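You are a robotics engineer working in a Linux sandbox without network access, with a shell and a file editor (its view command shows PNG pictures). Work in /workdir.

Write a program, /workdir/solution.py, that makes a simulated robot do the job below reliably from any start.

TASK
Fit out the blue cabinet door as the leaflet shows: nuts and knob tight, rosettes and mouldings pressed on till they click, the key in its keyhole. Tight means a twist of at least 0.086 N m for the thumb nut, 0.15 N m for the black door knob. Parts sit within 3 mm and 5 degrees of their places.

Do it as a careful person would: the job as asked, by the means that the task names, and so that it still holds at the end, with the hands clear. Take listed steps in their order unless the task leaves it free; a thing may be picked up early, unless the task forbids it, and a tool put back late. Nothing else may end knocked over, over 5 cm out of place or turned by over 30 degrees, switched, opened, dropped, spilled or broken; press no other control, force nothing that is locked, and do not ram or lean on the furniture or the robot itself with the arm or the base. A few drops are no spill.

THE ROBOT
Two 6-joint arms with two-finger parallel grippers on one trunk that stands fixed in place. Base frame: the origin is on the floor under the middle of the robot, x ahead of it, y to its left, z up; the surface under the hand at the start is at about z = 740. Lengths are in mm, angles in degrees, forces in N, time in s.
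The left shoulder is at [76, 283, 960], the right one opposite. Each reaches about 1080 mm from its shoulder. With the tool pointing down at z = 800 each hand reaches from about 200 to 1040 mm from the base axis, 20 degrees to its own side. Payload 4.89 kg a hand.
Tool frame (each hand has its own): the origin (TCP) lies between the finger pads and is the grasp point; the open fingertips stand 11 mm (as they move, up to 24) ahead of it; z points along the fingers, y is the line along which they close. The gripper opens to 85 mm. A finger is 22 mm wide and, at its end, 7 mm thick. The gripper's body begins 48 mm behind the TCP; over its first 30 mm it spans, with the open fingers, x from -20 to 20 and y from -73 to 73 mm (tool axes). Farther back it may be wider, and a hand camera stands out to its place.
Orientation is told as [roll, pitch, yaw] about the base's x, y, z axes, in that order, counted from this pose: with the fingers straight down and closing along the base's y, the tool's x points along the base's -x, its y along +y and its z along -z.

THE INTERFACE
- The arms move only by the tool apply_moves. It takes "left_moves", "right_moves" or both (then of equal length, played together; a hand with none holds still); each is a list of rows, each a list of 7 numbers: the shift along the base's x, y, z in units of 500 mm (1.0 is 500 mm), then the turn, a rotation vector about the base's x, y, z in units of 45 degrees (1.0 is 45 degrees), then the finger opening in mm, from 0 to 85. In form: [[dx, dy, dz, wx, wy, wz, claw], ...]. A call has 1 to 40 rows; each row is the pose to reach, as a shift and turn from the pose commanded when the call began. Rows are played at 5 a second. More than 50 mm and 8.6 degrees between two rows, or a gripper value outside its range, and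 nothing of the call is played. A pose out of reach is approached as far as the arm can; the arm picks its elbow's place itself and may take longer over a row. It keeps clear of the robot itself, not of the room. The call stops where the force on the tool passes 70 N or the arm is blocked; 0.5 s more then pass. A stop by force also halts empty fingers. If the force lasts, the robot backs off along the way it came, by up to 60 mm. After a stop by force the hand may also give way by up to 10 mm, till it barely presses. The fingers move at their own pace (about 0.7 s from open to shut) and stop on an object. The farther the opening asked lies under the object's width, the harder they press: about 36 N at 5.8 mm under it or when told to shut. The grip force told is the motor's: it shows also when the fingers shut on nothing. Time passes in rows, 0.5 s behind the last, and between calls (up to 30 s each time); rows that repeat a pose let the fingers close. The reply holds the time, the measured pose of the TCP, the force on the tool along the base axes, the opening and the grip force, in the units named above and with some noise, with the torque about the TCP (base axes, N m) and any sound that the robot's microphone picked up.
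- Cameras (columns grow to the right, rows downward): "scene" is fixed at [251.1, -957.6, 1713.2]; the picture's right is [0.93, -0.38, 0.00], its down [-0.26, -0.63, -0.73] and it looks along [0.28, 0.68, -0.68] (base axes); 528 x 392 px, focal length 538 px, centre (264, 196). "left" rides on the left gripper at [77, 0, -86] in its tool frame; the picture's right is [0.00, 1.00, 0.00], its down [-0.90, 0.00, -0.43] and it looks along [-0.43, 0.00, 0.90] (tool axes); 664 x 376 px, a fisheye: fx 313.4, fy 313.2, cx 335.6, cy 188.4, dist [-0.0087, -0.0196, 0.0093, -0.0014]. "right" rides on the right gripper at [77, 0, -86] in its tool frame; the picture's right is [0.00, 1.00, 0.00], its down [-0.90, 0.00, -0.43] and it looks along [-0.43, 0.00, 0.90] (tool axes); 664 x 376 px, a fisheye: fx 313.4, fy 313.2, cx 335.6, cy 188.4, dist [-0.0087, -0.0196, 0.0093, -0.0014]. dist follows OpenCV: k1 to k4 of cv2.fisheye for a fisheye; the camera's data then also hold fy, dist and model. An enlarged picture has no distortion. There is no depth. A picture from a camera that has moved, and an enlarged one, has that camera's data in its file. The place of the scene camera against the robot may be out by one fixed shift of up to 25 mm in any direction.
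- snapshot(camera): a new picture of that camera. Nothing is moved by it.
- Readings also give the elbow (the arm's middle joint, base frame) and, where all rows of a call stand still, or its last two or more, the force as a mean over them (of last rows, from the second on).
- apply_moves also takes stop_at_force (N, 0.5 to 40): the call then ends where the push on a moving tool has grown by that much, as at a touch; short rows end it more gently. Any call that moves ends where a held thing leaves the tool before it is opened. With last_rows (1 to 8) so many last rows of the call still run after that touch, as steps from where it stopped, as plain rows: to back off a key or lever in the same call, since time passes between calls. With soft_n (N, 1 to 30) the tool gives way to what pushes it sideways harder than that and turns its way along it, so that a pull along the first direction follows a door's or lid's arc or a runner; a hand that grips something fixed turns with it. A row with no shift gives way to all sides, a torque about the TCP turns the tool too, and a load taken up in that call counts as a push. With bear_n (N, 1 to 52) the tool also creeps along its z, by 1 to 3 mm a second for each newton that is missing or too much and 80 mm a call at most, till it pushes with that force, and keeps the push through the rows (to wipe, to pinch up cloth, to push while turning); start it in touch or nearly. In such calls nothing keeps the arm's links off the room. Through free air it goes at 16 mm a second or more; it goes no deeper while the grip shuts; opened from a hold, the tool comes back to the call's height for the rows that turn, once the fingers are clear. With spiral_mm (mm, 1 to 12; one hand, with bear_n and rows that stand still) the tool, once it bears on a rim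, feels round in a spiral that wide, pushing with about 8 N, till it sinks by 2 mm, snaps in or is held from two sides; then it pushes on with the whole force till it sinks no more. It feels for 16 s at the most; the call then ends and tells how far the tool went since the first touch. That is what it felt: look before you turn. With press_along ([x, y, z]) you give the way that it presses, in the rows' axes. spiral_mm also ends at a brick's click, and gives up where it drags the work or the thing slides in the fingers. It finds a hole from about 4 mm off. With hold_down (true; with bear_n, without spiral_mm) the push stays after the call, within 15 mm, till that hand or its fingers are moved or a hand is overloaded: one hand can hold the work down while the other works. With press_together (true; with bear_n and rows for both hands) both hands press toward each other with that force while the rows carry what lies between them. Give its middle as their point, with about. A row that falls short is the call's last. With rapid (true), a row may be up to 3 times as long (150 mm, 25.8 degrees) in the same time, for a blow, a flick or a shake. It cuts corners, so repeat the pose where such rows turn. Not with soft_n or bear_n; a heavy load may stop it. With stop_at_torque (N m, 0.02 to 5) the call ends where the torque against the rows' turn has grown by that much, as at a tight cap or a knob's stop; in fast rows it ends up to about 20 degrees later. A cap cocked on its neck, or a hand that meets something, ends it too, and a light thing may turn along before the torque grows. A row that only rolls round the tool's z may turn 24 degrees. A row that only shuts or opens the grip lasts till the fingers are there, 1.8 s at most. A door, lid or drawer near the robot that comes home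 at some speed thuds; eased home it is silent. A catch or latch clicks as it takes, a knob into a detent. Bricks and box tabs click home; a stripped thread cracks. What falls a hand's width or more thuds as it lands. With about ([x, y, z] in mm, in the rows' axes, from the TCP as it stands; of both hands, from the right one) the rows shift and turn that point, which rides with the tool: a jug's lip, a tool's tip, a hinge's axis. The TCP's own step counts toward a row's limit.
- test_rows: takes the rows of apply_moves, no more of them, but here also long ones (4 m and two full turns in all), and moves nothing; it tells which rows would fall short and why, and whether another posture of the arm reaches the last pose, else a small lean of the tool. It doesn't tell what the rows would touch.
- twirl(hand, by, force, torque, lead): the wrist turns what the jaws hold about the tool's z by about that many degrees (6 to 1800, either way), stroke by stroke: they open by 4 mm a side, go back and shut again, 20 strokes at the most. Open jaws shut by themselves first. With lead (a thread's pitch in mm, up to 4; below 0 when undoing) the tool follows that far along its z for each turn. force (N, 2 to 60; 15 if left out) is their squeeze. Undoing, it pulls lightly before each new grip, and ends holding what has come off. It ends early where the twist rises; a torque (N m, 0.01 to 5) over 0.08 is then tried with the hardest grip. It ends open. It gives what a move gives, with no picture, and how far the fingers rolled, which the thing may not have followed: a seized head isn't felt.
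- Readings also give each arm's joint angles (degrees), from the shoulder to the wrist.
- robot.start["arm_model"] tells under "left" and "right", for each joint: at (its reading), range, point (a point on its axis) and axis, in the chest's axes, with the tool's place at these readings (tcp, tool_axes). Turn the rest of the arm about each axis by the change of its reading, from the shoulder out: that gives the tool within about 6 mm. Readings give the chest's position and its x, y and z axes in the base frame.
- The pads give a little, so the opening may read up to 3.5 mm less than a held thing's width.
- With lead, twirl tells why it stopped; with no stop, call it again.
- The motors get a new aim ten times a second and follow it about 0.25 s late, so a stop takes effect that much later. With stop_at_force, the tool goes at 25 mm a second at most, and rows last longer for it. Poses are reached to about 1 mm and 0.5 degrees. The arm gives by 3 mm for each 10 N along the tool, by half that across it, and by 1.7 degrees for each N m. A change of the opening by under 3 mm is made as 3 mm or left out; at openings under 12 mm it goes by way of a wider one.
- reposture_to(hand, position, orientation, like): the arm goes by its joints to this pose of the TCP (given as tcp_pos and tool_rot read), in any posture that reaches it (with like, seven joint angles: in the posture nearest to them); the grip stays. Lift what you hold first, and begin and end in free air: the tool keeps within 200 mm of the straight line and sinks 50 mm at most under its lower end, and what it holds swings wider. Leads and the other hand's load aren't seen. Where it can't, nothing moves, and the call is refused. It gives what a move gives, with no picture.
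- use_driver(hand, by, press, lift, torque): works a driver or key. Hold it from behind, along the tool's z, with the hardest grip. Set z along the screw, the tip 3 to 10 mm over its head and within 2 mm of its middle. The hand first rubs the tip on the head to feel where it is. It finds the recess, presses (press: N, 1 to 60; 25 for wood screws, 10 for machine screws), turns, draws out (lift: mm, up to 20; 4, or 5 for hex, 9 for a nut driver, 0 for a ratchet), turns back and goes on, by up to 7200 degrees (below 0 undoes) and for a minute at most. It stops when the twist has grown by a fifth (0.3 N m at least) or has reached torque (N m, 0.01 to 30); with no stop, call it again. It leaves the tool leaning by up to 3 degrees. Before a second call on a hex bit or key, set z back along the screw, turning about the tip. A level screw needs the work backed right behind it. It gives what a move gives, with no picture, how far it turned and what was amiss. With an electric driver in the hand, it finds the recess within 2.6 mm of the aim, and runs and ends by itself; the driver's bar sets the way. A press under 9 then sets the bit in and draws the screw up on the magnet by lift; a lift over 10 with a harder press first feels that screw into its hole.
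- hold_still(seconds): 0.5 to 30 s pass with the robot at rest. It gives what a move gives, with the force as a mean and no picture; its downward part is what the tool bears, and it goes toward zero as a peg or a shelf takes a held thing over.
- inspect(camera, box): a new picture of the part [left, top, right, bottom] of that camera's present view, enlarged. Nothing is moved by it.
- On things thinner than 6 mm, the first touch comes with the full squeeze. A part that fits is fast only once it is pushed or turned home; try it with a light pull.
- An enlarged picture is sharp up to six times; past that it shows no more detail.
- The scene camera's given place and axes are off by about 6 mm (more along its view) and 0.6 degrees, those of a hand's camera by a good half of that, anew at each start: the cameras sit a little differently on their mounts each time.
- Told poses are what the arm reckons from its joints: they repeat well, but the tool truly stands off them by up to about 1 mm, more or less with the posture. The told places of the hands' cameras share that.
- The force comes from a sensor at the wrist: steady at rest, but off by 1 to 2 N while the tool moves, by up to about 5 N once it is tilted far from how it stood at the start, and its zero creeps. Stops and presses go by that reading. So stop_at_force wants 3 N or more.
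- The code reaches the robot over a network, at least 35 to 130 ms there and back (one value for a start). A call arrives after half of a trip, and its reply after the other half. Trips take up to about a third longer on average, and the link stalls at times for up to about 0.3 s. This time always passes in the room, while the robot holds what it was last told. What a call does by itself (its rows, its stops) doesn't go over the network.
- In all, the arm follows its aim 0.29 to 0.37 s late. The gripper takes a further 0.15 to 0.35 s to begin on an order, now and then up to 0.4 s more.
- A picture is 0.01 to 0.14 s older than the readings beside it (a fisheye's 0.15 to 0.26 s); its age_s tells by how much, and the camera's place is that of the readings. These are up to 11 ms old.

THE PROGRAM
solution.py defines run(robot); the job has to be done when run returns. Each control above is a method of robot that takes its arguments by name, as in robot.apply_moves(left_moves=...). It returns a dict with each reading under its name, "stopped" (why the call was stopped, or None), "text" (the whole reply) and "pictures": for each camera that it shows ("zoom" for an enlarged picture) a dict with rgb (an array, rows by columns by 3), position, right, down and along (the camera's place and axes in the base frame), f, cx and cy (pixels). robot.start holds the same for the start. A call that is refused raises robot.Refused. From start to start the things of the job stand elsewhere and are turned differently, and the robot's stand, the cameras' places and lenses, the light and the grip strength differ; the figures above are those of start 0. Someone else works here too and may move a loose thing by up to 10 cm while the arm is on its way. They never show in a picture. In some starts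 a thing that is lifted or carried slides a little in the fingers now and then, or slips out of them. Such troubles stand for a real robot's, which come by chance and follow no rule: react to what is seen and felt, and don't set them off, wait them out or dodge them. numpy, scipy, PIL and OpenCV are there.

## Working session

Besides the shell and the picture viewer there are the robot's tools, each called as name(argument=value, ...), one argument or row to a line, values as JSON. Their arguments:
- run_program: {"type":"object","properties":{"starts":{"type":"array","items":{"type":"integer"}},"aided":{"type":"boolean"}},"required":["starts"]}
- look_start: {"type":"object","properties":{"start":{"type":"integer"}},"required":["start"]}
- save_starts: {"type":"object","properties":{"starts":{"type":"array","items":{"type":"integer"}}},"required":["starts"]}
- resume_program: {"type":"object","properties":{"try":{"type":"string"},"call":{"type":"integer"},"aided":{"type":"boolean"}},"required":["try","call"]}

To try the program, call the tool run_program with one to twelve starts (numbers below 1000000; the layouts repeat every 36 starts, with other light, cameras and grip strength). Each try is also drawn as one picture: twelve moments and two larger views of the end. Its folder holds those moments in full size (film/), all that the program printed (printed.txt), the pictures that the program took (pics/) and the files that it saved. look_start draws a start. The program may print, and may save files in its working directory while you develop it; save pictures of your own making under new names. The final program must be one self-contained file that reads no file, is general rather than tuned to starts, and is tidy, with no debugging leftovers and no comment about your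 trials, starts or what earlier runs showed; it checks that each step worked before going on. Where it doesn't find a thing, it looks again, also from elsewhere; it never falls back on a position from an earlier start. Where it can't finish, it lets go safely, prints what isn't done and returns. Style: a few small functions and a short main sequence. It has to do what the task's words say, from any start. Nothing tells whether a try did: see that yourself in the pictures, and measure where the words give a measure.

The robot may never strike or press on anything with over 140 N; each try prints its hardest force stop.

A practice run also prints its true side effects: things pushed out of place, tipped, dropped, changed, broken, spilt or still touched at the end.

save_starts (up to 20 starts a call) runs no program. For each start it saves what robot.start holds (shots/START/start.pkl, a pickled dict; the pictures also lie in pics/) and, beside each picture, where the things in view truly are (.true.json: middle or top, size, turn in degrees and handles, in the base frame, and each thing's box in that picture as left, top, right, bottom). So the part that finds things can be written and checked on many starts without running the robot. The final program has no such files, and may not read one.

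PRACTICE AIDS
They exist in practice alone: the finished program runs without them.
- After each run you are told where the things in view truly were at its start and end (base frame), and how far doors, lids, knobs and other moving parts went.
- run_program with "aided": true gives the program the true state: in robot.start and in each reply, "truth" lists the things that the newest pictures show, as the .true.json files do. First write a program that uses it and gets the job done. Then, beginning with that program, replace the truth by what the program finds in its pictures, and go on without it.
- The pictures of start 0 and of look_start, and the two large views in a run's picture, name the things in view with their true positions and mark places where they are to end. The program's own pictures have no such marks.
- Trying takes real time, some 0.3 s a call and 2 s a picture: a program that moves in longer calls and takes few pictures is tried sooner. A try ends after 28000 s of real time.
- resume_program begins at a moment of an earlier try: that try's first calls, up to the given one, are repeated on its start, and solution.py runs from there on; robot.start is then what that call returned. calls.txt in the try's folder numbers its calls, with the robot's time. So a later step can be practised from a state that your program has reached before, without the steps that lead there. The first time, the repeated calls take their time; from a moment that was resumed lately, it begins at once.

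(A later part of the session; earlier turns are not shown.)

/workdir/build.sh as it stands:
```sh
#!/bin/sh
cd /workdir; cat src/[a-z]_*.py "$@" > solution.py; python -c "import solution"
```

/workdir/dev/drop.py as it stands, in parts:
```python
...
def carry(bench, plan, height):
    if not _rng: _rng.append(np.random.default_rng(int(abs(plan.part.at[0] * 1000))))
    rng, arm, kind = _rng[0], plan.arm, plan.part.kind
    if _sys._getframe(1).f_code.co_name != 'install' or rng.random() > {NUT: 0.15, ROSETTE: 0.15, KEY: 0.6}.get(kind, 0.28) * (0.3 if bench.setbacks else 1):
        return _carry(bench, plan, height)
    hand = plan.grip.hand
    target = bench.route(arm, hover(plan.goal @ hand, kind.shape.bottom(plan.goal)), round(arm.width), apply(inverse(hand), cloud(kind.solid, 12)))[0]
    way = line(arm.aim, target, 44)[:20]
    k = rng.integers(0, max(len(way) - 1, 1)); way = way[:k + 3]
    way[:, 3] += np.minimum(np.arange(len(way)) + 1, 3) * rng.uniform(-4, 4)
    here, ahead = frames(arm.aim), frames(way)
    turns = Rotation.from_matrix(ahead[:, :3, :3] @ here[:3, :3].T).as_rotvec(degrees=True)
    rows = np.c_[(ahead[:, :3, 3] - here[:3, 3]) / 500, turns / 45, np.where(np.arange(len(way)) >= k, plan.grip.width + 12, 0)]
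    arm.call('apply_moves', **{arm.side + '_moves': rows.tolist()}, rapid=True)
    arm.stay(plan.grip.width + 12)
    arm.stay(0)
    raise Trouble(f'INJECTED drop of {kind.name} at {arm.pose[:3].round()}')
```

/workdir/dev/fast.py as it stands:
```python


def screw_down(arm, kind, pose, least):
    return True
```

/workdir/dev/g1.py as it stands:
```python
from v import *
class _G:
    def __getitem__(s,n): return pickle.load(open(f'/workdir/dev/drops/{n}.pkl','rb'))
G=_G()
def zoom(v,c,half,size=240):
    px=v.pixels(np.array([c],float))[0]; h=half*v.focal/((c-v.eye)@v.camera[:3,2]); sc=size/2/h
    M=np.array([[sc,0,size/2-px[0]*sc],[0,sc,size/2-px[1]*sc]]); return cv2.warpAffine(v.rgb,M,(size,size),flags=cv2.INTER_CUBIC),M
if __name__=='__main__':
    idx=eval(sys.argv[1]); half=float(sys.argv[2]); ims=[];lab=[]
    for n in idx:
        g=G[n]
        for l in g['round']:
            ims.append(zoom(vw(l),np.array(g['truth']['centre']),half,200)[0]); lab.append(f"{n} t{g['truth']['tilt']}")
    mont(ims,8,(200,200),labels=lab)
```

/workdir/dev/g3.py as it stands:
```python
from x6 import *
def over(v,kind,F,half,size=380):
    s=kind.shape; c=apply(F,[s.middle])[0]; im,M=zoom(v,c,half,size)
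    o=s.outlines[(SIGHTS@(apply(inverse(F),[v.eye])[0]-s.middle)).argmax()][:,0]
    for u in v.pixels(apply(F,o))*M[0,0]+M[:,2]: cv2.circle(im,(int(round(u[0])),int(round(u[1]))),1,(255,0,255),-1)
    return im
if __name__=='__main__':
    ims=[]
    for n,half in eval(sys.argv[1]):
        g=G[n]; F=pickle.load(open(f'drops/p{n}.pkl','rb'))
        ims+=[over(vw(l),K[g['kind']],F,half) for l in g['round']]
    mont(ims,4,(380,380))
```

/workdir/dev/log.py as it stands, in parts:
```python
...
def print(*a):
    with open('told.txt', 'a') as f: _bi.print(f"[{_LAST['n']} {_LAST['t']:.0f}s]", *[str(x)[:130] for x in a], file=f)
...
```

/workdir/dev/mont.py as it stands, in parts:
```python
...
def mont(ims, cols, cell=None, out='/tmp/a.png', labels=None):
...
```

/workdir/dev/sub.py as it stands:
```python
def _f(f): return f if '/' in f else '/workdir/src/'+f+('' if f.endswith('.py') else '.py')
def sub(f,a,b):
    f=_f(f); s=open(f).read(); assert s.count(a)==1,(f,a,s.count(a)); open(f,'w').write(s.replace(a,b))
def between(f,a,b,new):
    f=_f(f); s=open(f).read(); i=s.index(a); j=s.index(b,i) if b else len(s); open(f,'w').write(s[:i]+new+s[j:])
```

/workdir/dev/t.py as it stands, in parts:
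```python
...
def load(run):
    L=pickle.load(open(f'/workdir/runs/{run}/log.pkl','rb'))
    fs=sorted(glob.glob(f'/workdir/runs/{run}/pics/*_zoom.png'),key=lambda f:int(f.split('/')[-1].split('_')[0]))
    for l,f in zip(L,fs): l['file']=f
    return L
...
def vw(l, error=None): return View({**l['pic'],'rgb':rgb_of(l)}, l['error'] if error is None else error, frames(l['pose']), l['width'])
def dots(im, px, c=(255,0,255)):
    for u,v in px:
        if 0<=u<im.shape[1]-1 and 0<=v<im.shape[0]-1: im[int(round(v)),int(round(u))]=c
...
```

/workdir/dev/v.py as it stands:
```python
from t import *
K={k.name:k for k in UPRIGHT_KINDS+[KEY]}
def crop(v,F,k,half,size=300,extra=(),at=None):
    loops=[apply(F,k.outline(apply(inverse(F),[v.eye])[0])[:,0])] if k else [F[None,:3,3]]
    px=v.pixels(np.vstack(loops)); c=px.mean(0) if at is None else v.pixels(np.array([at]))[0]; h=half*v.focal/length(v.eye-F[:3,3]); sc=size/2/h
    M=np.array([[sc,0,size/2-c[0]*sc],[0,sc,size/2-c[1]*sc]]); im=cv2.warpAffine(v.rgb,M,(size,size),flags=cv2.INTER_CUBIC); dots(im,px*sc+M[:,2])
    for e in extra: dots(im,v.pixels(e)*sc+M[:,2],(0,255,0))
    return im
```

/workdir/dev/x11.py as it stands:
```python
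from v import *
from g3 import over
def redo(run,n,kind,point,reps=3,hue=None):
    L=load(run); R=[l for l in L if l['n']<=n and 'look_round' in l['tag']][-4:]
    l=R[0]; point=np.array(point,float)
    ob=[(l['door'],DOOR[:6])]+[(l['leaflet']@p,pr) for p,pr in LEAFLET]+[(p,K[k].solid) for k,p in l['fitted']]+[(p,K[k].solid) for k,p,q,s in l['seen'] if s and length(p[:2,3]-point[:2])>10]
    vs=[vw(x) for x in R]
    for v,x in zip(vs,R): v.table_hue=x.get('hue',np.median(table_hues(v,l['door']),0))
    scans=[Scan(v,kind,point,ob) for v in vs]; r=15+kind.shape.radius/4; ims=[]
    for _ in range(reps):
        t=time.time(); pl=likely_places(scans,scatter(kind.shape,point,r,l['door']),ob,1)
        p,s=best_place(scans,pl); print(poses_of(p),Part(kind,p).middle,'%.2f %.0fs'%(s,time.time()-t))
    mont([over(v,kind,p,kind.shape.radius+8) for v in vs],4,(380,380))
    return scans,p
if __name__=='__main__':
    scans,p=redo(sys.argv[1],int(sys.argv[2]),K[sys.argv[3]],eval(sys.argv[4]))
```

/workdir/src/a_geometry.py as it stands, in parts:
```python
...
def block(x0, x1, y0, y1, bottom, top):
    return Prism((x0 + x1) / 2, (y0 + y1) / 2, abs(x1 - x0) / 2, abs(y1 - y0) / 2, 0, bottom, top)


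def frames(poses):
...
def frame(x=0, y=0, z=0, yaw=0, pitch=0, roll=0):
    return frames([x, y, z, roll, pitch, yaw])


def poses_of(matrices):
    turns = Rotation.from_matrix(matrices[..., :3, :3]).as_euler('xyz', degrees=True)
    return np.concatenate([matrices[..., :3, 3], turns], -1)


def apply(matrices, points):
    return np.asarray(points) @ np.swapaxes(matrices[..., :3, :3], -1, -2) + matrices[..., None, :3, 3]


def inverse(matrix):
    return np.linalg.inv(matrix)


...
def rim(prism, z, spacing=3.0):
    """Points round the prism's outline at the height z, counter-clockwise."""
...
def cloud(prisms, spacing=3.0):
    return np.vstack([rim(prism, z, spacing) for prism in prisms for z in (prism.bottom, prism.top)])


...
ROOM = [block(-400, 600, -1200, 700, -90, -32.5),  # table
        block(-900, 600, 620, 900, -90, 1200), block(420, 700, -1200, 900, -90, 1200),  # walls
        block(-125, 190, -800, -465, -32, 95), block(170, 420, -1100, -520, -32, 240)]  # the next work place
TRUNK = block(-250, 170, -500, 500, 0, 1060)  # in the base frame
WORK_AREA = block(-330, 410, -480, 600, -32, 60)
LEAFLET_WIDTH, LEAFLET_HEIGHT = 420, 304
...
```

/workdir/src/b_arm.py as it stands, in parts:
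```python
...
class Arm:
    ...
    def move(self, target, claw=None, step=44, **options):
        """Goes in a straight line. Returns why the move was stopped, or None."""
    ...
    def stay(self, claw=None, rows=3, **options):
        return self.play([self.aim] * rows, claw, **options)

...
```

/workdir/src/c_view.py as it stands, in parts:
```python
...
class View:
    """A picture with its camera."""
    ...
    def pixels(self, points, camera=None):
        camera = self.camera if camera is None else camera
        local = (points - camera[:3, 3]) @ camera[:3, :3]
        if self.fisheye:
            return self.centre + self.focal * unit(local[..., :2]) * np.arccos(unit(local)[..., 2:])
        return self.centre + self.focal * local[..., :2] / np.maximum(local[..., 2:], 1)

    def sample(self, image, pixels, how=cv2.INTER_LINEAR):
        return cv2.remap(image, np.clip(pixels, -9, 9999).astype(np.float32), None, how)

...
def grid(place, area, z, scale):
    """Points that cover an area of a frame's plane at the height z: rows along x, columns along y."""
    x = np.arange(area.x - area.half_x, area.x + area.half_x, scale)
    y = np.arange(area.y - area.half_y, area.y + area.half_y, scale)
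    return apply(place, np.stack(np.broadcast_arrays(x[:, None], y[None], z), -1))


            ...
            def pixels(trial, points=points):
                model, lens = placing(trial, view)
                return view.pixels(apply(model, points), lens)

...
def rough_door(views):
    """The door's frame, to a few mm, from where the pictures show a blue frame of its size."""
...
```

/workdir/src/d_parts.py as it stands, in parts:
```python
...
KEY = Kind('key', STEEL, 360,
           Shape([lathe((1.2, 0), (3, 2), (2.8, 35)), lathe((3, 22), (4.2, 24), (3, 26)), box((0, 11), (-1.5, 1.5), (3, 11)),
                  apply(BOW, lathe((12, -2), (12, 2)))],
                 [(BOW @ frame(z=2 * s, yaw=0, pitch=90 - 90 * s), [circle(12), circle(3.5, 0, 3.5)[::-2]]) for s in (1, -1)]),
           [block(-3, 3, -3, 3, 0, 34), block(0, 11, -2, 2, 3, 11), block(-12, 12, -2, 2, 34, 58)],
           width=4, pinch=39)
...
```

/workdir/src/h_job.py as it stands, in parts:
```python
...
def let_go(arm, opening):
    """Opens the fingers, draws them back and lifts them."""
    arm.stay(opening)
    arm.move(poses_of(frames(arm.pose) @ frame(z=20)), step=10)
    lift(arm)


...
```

```bash
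cd /workdir/dev; export OMP_NUM_THREADS=1 OPENBLAS_NUM_THREADS=1; python - <<'E'
from sub import *
sub('h_job','''    """Opens the fingers, draws them back and lifts them."""
    arm.stay(opening)
    arm.move(poses_of(frames(arm.pose) @ frame(z=20)), step=10)
''','''    """Opens the fingers, draws them back if they lean, and lifts them."""
    arm.stay(opening)
    if frames(arm.pose)[2, 2] < 0.98:
        arm.move(poses_of(frames(arm.pose) @ frame(z=20)), step=10)
''')
E
for s in 7 3 11 14 15; do echo == $s; cut -c1-140 ../runs/023_start$s/printed.txt | grep -v -i " key" | head -48; done
```

```text
== 7
[84 117s] survey hi0.91 hi0.90 th0.97 th0.93 th0.92 th0.91 ba0.97 kn0.95 pa0.93 ro1.04 ro1.03 ro1.00 ro0.94 sh0.70 sh0.43 lo1.02 lo1.02 ke0.
[100 139s] examine short moulding [ 845. -473.  747.] (array([ 831.8, -483.6,  746.7]), 'tilt 0 q 0.36')
[111 169s] put_down short moulding
[131 198s] examine short moulding [420. -40. 747.] (array([420.2, -39.9, 746.7]), 'tilt 0 q 0.62')
[161 256s] put_down hinge
[182 292s] examine hinge [ 370. -115.  743.] (array([ 369.7, -115. ,  743.2]), 'tilt 0 q 0.51')
[312 501s] INJECTED drop of knob at [524. -40. 864.]
[312 501s] search knob
[340 558s] examine knob [414.  55. 754.] (array([415.3,  54.1, 755.6]), 'tilt 69 q 0.54')
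[351 586s] put_down knob
[372 621s] examine knob [420. -90. 756.] (array([420.3, -90.9, 755.5]), 'tilt 0 q 0.54')
[426 712s] INJECTED drop of rosette at [684.  62. 854.]
[426 712s] search rosette
[451 763s] examine rosette [682. 138. 753.] (array([682.1, 137.6, 753. ]), 'tilt 89 q 0.61')
[460 782s] put_down rosette
[481 817s] examine rosette [420.  35. 747.] (array([420.7,  37.2, 747.2]), 'tilt 0 q 0.69')
[589 1002s] drag short moulding
[598 1017s] search short moulding
[639 1109s] examine short moulding [ 853. -475.  747.] (array([ 852.3, -475.6,  746.7]), 'tilt 0 q 0.45')
[649 1136s] put_down short moulding
[669 1168s] examine short moulding [420. -40. 747.] (array([420. , -40.1, 746.7]), 'tilt 0 q 0.54')
[780 1393s] fitted 18
== 3
[84 127s] survey hi0.89 hi0.87 th1.02 th1.00 th0.99 th0.99 ba1.00 kn0.98 pa1.02 ro1.04 ro1.03 ro0.97 ro0.95 sh1.03 sh1.01 lo1.03 lo0.62 ke0.
[93 148s] the thumb nut is not in the fingers as it should be
[96 152s] search thumb nut
[121 195s] examine thumb nut [934. -44. 749.] (array([934.9, -44. , 748.5]), 'tilt 0 q 0.76')
[130 221s] put_down thumb nut
[150 251s] examine thumb nut [570. -66. 749.] (array([569. , -65.1, 748.5]), 'tilt 0 q 0.71')
[161 285s] put_down rosette
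[182 320s] examine rosette [570. -16. 747.] (array([570.2, -15.9, 747.2]), 'tilt 0 q 0.81')
[193 353s] put_down rosette
[214 386s] examine rosette [545.  34. 747.] (array([545. ,  34. , 747.2]), 'tilt 0 q 0.77')
[227 420s] INJECTED drop of hinge at [862.  68. 858.]
[227 420s] search hinge
[254 475s] examine hinge [812. 101. 778.] (array([812.5, 100.9, 777.9]), 'tilt 8 q 0.60')
[264 500s] put_down hinge
[285 533s] examine hinge [495. -91. 743.] (array([494.5, -90.9, 743.2]), 'tilt 0 q 0.56')
[358 659s] INJECTED drop of thumb nut at [866.  22. 857.]
[358 659s] search thumb nut
[383 706s] examine thumb nut [794. -53. 750.] (array([794. , -53.4, 749. ]), 'tilt 89 q 0.69')
[393 736s] put_down thumb nut
[415 774s] examine thumb nut [570. -91. 752.] (array([568.8, -88.4, 748.5]), 'tilt 0 q 0.71')
[444 830s] put_down thumb nut
[465 864s] examine thumb nut [570. -66. 749.] (array([569.6, -65.8, 748.5]), 'tilt 0 q 0.73')
[494 921s] put_down thumb nut
[515 955s] examine thumb nut [570. -66. 749.] (array([569.2, -65.5, 748.5]), 'tilt 0 q 0.73')
[566 1044s] INJECTED drop of knob at [803. 114. 864.]
[566 1044s] search knob
[591 1097s] examine knob [798. 159. 755.] (array([797.6, 159.4, 755.3]), 'tilt 70 q 0.59')
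[601 1124s] put_down knob
[621 1157s] examine knob [545. -66. 755.] (array([545.3, -65.8, 755.5]), 'tilt 0 q 0.66')
[746 1384s] put_down rosette
[767 1420s] examine rosette [570. -41. 747.] (array([568.7, -41.8, 747.2]), 'tilt 0 q 0.82')
[780 1448s] INJECTED drop of rosette at [ 683. -125.  855.]
[780 1448s] search rosette
[818 1533s] examine rosette [563. -96. 747.] (array([562.6, -96.2, 747.2]), 'tilt 0 q 0.76')
[854 1604s] INJECTED drop of short moulding at [ 858. -150.  854.]
[854 1604s] search short moulding
[879 1653s] examine short moulding [ 884. -210.  747.] (array([ 884. , -210.4,  746.7]), 'tilt 0 q 0.59')
[907 1706s] search long moulding
[931 1752s] examine long moulding [ 918. -443.  747.] (array([ 917.9, -444.2,  746.7]), 'tilt 0 q 0.54')
[936 1769s] drag short moulding
[945 1788s] search short moulding
[969 1821s] examine short moulding [1055. -318.  751.] (array([1060.5, -314.6,  746.7]), 'tilt 0 q 0.68')
[972 1831s] drag short moulding
[981 1848s] search short moulding
[1005 1881s] examine short moulding [1038. -315.  747.] (array([1038.5, -314.7,  746.7]), 'tilt 0 q 0.68')
[1008 1892s] drag short moulding
[1017 1908s] search short moulding
[1041 1943s] examine short moulding [1015. -316.  747.] (array([1014.6, -315.5,  746.7]), 'tilt 0 q 0.72')
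== 11
[84 131s] survey hi0.87 hi0.86 th1.03 th0.98 th0.97 th0.97 ba0.94 kn0.98 pa1.01 ro0.96 ro0.94 ro0.93 ro0.91 sh0.99 sh0.85 lo1.03 lo1.03 ke0.
[87 139s] drag short moulding
[96 156s] search short moulding
== 14
[84 121s] survey hi0.88 hi0.82 th1.03 th1.02 th0.99 th0.94 ba1.02 kn0.91 pa1.02 ro1.04 ro0.97 ro0.93 ro0.92 sh1.02 sh1.01 lo1.03 lo1.03 ke0.
[97 147s] INJECTED drop of hinge at [741.  96. 856.]
[97 147s] search hinge
[122 200s] examine hinge [686.  63. 781.] (array([685.8,  63. , 781.9]), 'tilt 10 q 0.53')
[130 224s] the hinge is not in the fingers as it should be
[133 229s] search hinge
[158 284s] examine hinge [694.  66. 781.] (array([693.8,  65.8, 781. ]), 'tilt 14 q 0.55')
[168 315s] put_down hinge
[189 351s] examine hinge [395.  86. 743.] (array([395.4,  88. , 743.2]), 'tilt 0 q 0.56')
[243 454s] INJECTED drop of thumb nut at [717. 118. 858.]
[243 454s] search thumb nut
[269 509s] examine thumb nut [650. 184. 750.] (array([649.8, 183.6, 748.5]), 'tilt 0 q 0.58')
[279 540s] put_down thumb nut
[300 575s] examine thumb nut [445.  61. 749.] (array([444.2,  62.5, 748.5]), 'tilt 0 q 0.59')
[309 598s] the thumb nut is not in the fingers as it should be
[312 602s] search thumb nut
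[339 658s] examine thumb nut [360.  58. 750.] (array([360.3,  58.3, 748.5]), 'tilt 0 q 0.54')
[389 736s] INJECTED drop of thumb nut at [715. -13. 857.]
[389 736s] search thumb nut
[416 793s] examine thumb nut [646.  78. 750.] (array([645.8,  79. , 748.5]), 'tilt 0 q 0.58')
[445 853s] put_down thumb nut
[466 887s] examine thumb nut [445.  61. 749.] (array([444.4,  62. , 748.5]), 'tilt 0 q 0.56')
[498 947s] INJECTED drop of backplate at [531.  96. 852.]
[498 947s] search backplate
== 15
[84 123s] survey hi0.93 hi0.88 th0.99 th0.99 th0.98 th0.92 ba1.02 kn0.92 pa0.93 ro1.02 ro0.94 ro0.94 ro0.93 sh1.03 sh1.02 lo1.03 lo1.03 ke0.
[173 272s] put_down thumb nut
[194 305s] examine thumb nut [519. -39. 749.] (array([521.1, -39.8, 748.5]), 'tilt 0 q 0.71')
[224 363s] put_down thumb nut
[245 397s] examine thumb nut [519. -39. 749.] (array([521.3, -39.7, 748.5]), 'tilt 0 q 0.70')
[278 458s] INJECTED drop of backplate at [628.   2. 853.]
[278 458s] search backplate
[303 510s] examine backplate [638.  85. 777.] (array([638.1,  84.9, 776. ]), 'tilt 0 q 0.52')
[313 535s] put_down backplate
[333 564s] examine backplate [519. -64. 744.] (array([521.8, -64.1, 744. ]), 'tilt 0 q 0.76')
[381 640s] the panel is not in the fingers as it should be
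[384 644s] search panel
[410 697s] examine panel [ 451. -198.  742.] (array([ 450.8, -197.9,  742.5]), 'tilt 0 q 0.58')
[443 759s] INJECTED drop of rosette at [721. 221. 855.]
[443 759s] search rosette
[468 810s] examine rosette [706. 312. 748.] (array([705.5, 311.6, 747.2]), 'tilt 0 q 0.63')
[497 866s] put_down rosette
[518 899s] examine rosette [519. -39. 747.] (array([522.6, -39.5, 747.2]), 'tilt 0 q 0.84')
[557 973s] put_down rosette
[578 1008s] examine rosette [519. -39. 747.] (array([522.4, -40.4, 747.2]), 'tilt 0 q 0.83')
[609 1069s] put_down rosette
[630 1103s] examine rosette [519. -39. 747.] (array([522.2, -39.8, 747.2]), 'tilt 0 q 0.75')
[674 1189s] INJECTED drop of short moulding at [ 694. -179.  854.]
[674 1189s] search short moulding
[699 1237s] examine short moulding [ 659. -246.  747.] (array([ 659.4, -246.7,  746.7]), 'tilt 0 q 0.61')
[773 1371s] INJECTED drop of long moulding at [ 694. -156.  854.]
[773 1371s] search long moulding
[799 1424s] examine long moulding [ 737. -165.  789.] (array([ 737.5, -164.4,  788.8]), 'tilt 10 q 0.59')
[808 1446s] the right arm was stopped in row 3 (right hand): the held thing left the tool; the commanded pose is now the measured one
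[808 1446s] search long moulding
[833 1494s] examine long moulding [ 717. -177.  785.] (array([ 731.6, -168.2,  787.3]), 'tilt 10 q 0.58')
[842 1521s] put_down long moulding
[862 1551s] examine long moulding [494. -64. 747.] (array([494.8, -65.4, 746.7]), 'tilt 0 q 0.52')
[925 1680s] fitted 18
```

```bash
cd /workdir/dev; export OMP_NUM_THREADS=1 OPENBLAS_NUM_THREADS=1; python x11.py 023_start7 100 "short moulding" "(845,-473,747)"
```

```text
[ 831.96 -483.11  740.28   -3.22    0.22 -141.44] [ 832.01 -483.53  746.95] 0.48 6s
[ 832.13 -483.34  740.57   -1.97   -0.17 -141.6 ] [ 832.12 -483.61  747.24] 0.47 5s
[ 831.98 -483.07  740.27   -3.13    0.21 -141.43] [ 832.02 -483.48  746.94] 0.47 4s
```

View /tmp/a.png

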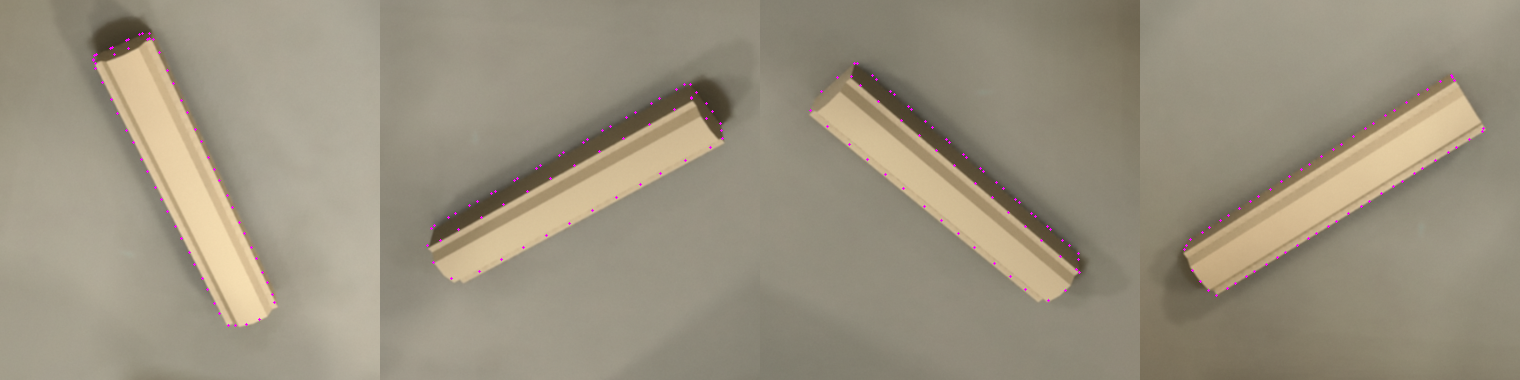

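```bash
cd /workdir/dev; export OMP_NUM_THREADS=1 OPENBLAS_NUM_THREADS=1; ls ../shots | tr '\n' ' '; python - <<'E'
from v import *
ims=[]
for s in (0,3,7,11,14,18):
    st=pickle.load(open(f'/workdir/shots/{s}/start.pkl','rb')); v=View(st['pictures']['scene']); door=rough_door([View(p) for p in st['pictures'].values()])
    im=cv2.resize(v.rgb,None,fx=1.4,fy=1.4,interpolation=cv2.INTER_CUBIC)
    for pr in ROOM[3:]+[WORK_AREA._replace(top=-32)]:
        dots(im,v.pixels(apply(door,cloud([pr],6)))*1.4)
    ims.append(im)
mont(ims,3,(660,490))
E
```

```text
0 1 10 11 12 13 14 15 16 17 18 19 2 3 4 5 6 7 8 9 
```

View /tmp/a.png

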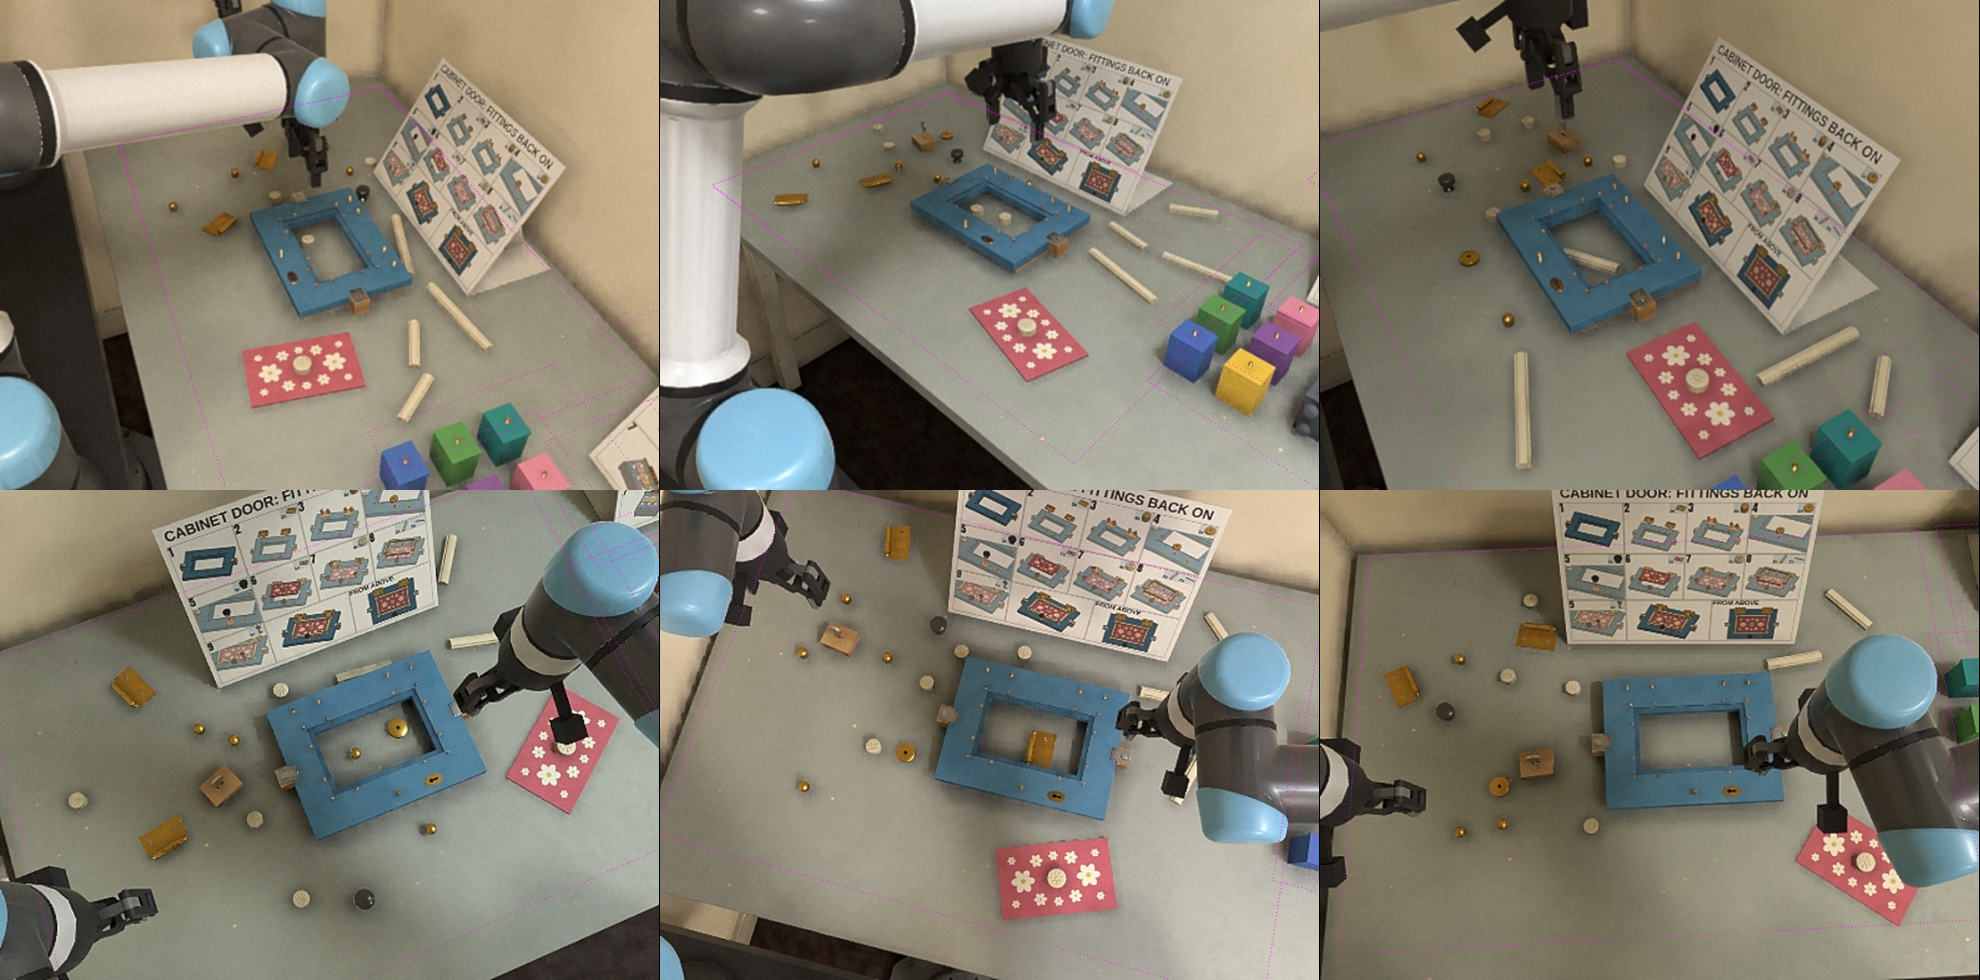

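```bash
cd /workdir/dev; export OMP_NUM_THREADS=1 OPENBLAS_NUM_THREADS=1; python - <<'E'
from v import *
ims=[]
for run in ('023_start7','023_start3','023_start1','023_start2','023_start4','023_start6','023_start15','020_start41','020_start44','020_start45','020_start46','020_start49'):
    L=load(run); R=[l for l in L if 'look_at' in l['tag']][:12]
    door=R[0]['door']; 
    for l in R[4:5]:
        v=vw(l); g=grid(l['door'],block(-200,300,-700,-350,0,0),-32,1.0)
        im=v.sample(v.rgb,v.pixels(g)).copy()
        for pr in ROOM[3:]:
            p=rim(pr,0,3); dots(im,np.c_[p[:,1]+700,p[:,0]+200])
        e=apply(inverse(l['door']),[v.eye])[0]; print(run,e.round())
        ims.append(im)
mont(ims,6,(330,470))
E
```

```text
023_start7 [ -83. -318.  363.]
023_start3 [ -88. -324.  369.]
023_start1 [ -87. -319.  366.]
023_start2 [ -82. -318.  365.]
023_start4 [ -89. -320.  366.]
023_start6 [ -86. -323.  366.]
023_start15 [ -88. -319.  365.]
020_start41 [ -87. -325.  369.]
020_start44 [ -91. -322.  372.]
020_start45 [ -87. -318.  364.]
020_start46 [ -87. -322.  363.]
020_start49 [ -91. -319.  366.]
```

View /tmp/a.png

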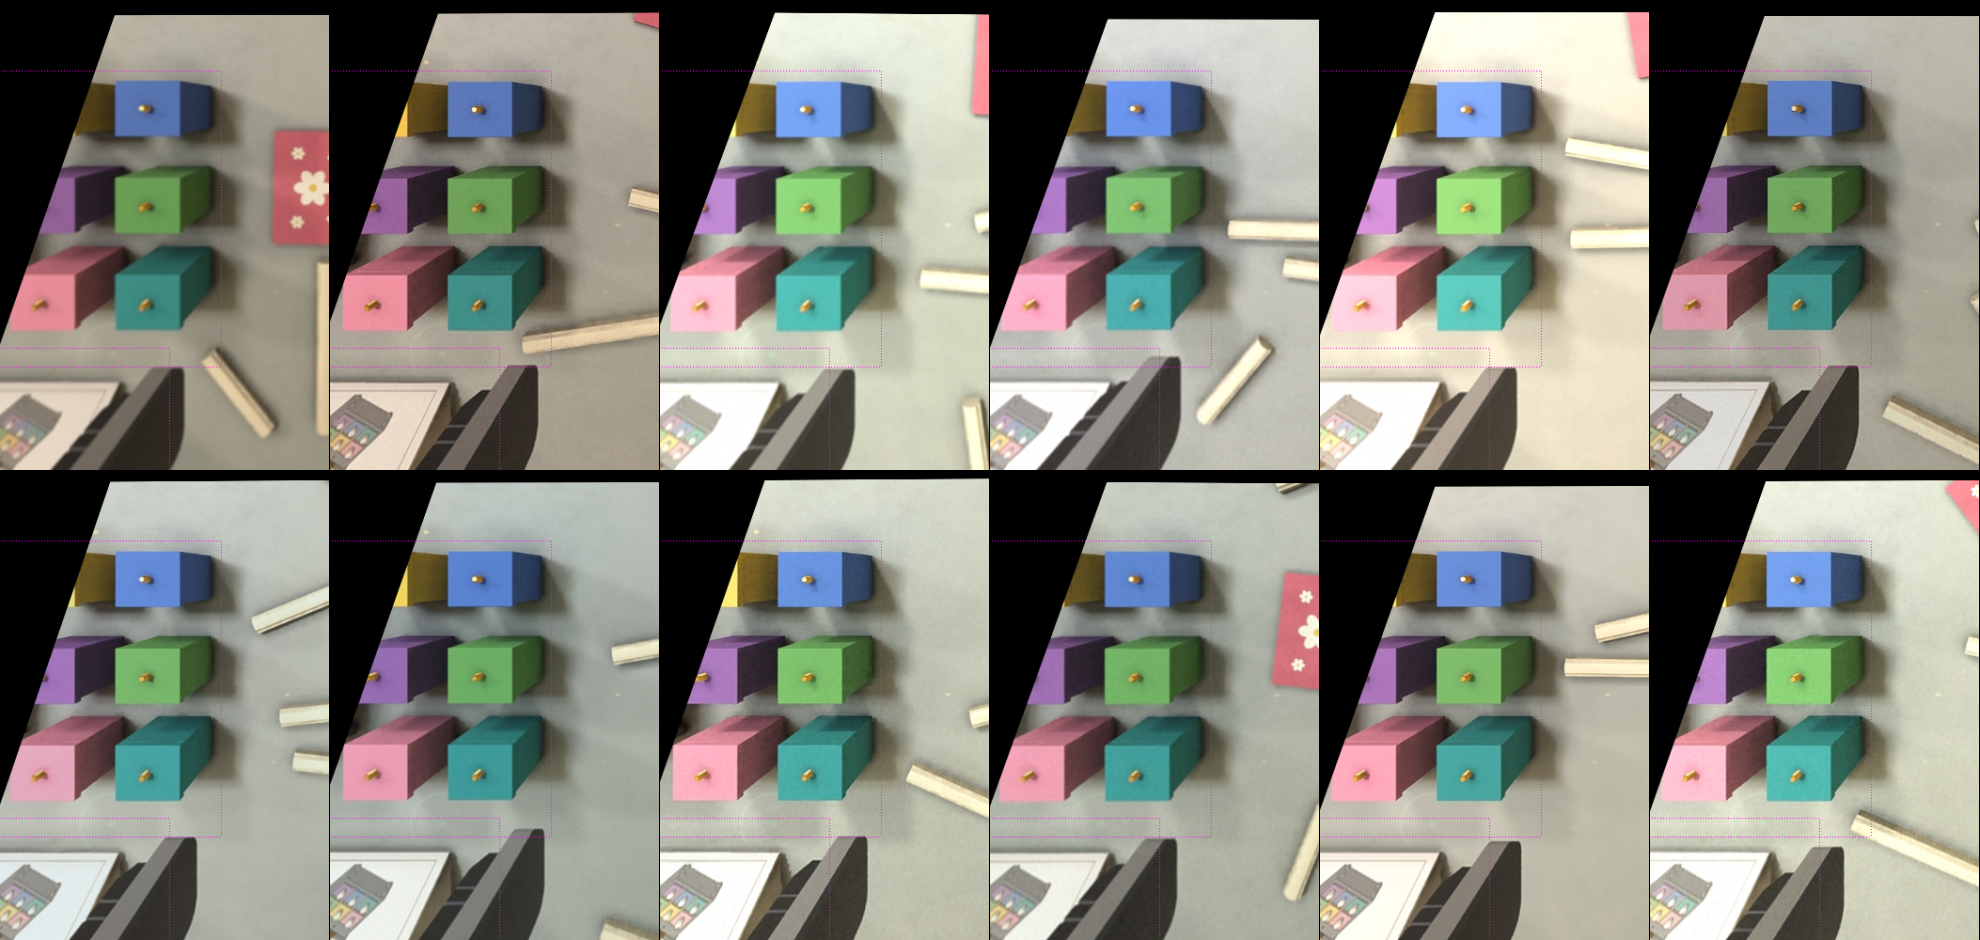

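```bash
cd /workdir/dev; export OMP_NUM_THREADS=1 OPENBLAS_NUM_THREADS=1; python - <<'E'
from sub import *
sub('a_geometry',"block(-125, 190, -800, -465, -32, 95), block(170, 420, -1100, -520, -32, 240)]","block(-116, 124, -800, -470, -32, 65), block(192, 420, -1100, -550, -32, 240)]")
sub('a_geometry',"WORK_AREA = block(-330, 410, -480, 600, -32, 60)","WORK_AREA = block(-330, 410, -530, 600, -32, 60)")
E
cat sv.py x6.py; python - <<'E'
from v import *
import json
P=[]
for s in range(20):
    seen={}
    for f in glob.glob(f'/workdir/shots/{s}/pics/*.true.json'):
        d=json.load(open(f)); d=d if isinstance(d,list) else d.get('things',d)
        for t in d: seen[t['name']]=t
    door=[t for n,t in seen.items() if 'cabinet' in n or n.startswith('blue')]
    if s==0: print(list(seen))
E
```

```text
from b1 import *
import os
def runs():
    out={}
    for d in sorted(glob.glob('/workdir/runs/01[4-9]_start*')+glob.glob('/workdir/runs/02*_start*')):
        if os.path.exists(d+'/log.pkl'): out[int(d.split('start')[1])]=d.split('/')[-1]
    return out
def survey_of(run):
    f=f'/workdir/dev/sv/{run}.pkl'
    if not os.path.exists(f):
        L=pickle.load(open(f'/workdir/runs/{run}/log.pkl','rb'))
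        S=[l for l in L if l['tag'].endswith('survey/look_at')][:14]; lf=[l['leaflet'] for l in L if l['leaflet'] is not None]
        truth={}
        for l in S:
            for t in l['truth'] or []: truth[t['name'],tuple(np.round(t['centre']))]=t
        pickle.dump((S,lf[0] if lf else None,list(truth.values())),open(f,'wb'))
    S,lf,truth=pickle.load(open(f,'rb'))
    for l in S: l['pic']['rgb']=cv2.imdecode(l['pic']['rgb'],1)
    return S,lf,truth
def bench_sv(S,lf):
    b=Bench.__new__(Bench); b.arms=[Arm(R,'right'),Arm(R,'left')]
    b.door,b.leaflet,b.fixtures=S[-1]['door'],lf,[]
    b.stock=Counter(HOLDER if seat.kind is KEY else seat.kind for seat in SEATS)
    b.fitted,b.seen,b.duds,b.last_seen,b.held,b.setbacks=[],[],[],{},None,0
    return b
if __name__=='__main__':
    sc=float(sys.argv[1])
    import t; t.KNOB.material=t.BLACK._replace(step=eval(sys.argv[2]) if len(sys.argv)>2 else tuple(sc*np.array(BLACK.step)))
    t.UPRIGHT_KINDS[:]=[KNOB]
    for s,run in runs().items():
        S,lf,truth=survey_of(run)
        if len(S)<12 or lf is None: continue
        b=bench_sv(S,lf)
        for l in S: b.note(vw(l))
        tr=[x['centre'] for x in truth if 'door knob' in x['name']]
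        if not tr: tr=[x['centre'] for x in TRUTH[s%36] if 'door knob' in x['name']] if s%36 in TRUTH else [[0,0,0]]
        print(run,' '.join(f"{'*' if length(p.at[:2]-tr[0][:2])<6 else ''}{p.quality:.2f}" for p in sorted(b.seen,key=lambda p:-p.quality)),flush=True)
from v import *
from g1 import G,zoom
TH=pickle.load(open('TH.pkl','rb'))
def views_of(g,ls):
    out=[]
    for l in ls:
        v=vw(l); v.table_hue=TH[g['s']][l['side']]; out.append(v)
    return out
def known(g):
    l=g['round'][0]; c=np.array(g['truth']['centre'])
    parts=[(p,K[k].solid) for k,p in l['fitted'] if p[0,3]<1500]+[(p,(HOLDER if k=='key' else K[k]).solid) for k,p,q in l['seen'] if length(p[:2,3]-c[:2])>10 and q>0.55 and k!='key']
    return [(l['door'],DOOR[:6])]+[(l['leaflet']@p,pr) for p,pr in LEAFLET]+parts
if __name__=='__main__':
    res={}
    for n in eval(sys.argv[1]):
        g=G[n]; t=time.time(); kind=K[g['kind']]; tr=g['truth']; door=g['round'][0]['door']; ob=known(g)
        point=np.array(tr['centre'])+RANDOM.normal(0,3,3)
        scans=[Scan(v,kind,point,ob) for v in views_of(g,g['round'])]; t1=time.time()
        place,s=best_place(scans,likely_places(scans,scatter(kind.shape,point,15+kind.shape.radius/4,door),ob,1)); res[n]=place
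        e=apply(place,[(kind.shape.hull.max(0)+kind.shape.hull.min(0))/2])[0]-tr['centre']; tilt=np.degrees(np.arccos(place[2,2]))
        bad=length(e)>3 or abs(tilt-tr['tilt'])>6
        print(n,g['kind'][-8:],np.round(e,1),round(tilt),tr['tilt'],'%.2f'%s,'%.0fs'%(time.time()-t),'BAD' if bad else '')
        pickle.dump(place,open(f'drops/p{n}.pkl','wb'))
['brass hinge', 'knob backplate', 'stencilled panel', 'cabinet key', 'thumb nut', 'black door knob', 'carved rosette', 'long moulding']
```

```bash
cd /workdir/dev; export OMP_NUM_THREADS=1 OPENBLAS_NUM_THREADS=1; python x6.py "range(0,len(G),2)" > /tmp/o1 & python x6.py "range(1,len(G),2)" > /tmp/o2; wait; cat /tmp/o1 /tmp/o2 | wc -l; grep BAD /tmp/o1 /tmp/o2; cat /tmp/o1 /tmp/o2 | awk '{print $(NF-1)}' | sort -n | head -5; cd ..; ./build.sh dev/fast.py dev/log.py
```

```text
0
Traceback (most recent call last):
  File "/workdir/dev/x6.py", line 15, in <module>
    for n in eval(sys.argv[1]):
             ~~~~^^^^^^^^^^^^^
  File "<string>", line 1, in <module>
TypeError: object of type '_G' has no len()
Traceback (most recent call last):
  File "/workdir/dev/x6.py", line 15, in <module>
    for n in eval(sys.argv[1]):
             ~~~~^^^^^^^^^^^^^
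  File "<string>", line 1, in <module>
TypeError: object of type '_G' has no len()
```

```bash
cd /workdir/dev; export OMP_NUM_THREADS=1 OPENBLAS_NUM_THREADS=1; python x6.py "range(0,82,2)" > /tmp/o1 & python x6.py "range(1,82,2)" > /tmp/o2; wait; cat /tmp/o1 /tmp/o2 | wc -l; grep BAD /tmp/o1 /tmp/o2; cat /tmp/o1 /tmp/o2 | awk '{print $(NF-1)}' | sort -n | head -5
```

```text
82
/tmp/o2:5 moulding [0.4 0.3 4.7] 25 169 0.53 7s BAD
0.39
0.44
0.45
0.45
0.46
```

```bash
cd /workdir; sed 's/{NUT: 0.15, ROSETTE: 0.15, KEY: 0.6}.get(kind, 0.28) \* (0.3 if bench.setbacks else 1)/{KEY: 0.8}.get(kind, 0) * (0 if bench.setbacks else 1)/' dev/drop.py > dev/dropkey.py; grep -c "KEY: 0.8" dev/dropkey.py; ./build.sh dev/fast.py dev/log.py dev/dropkey.py
```

```text
1
```

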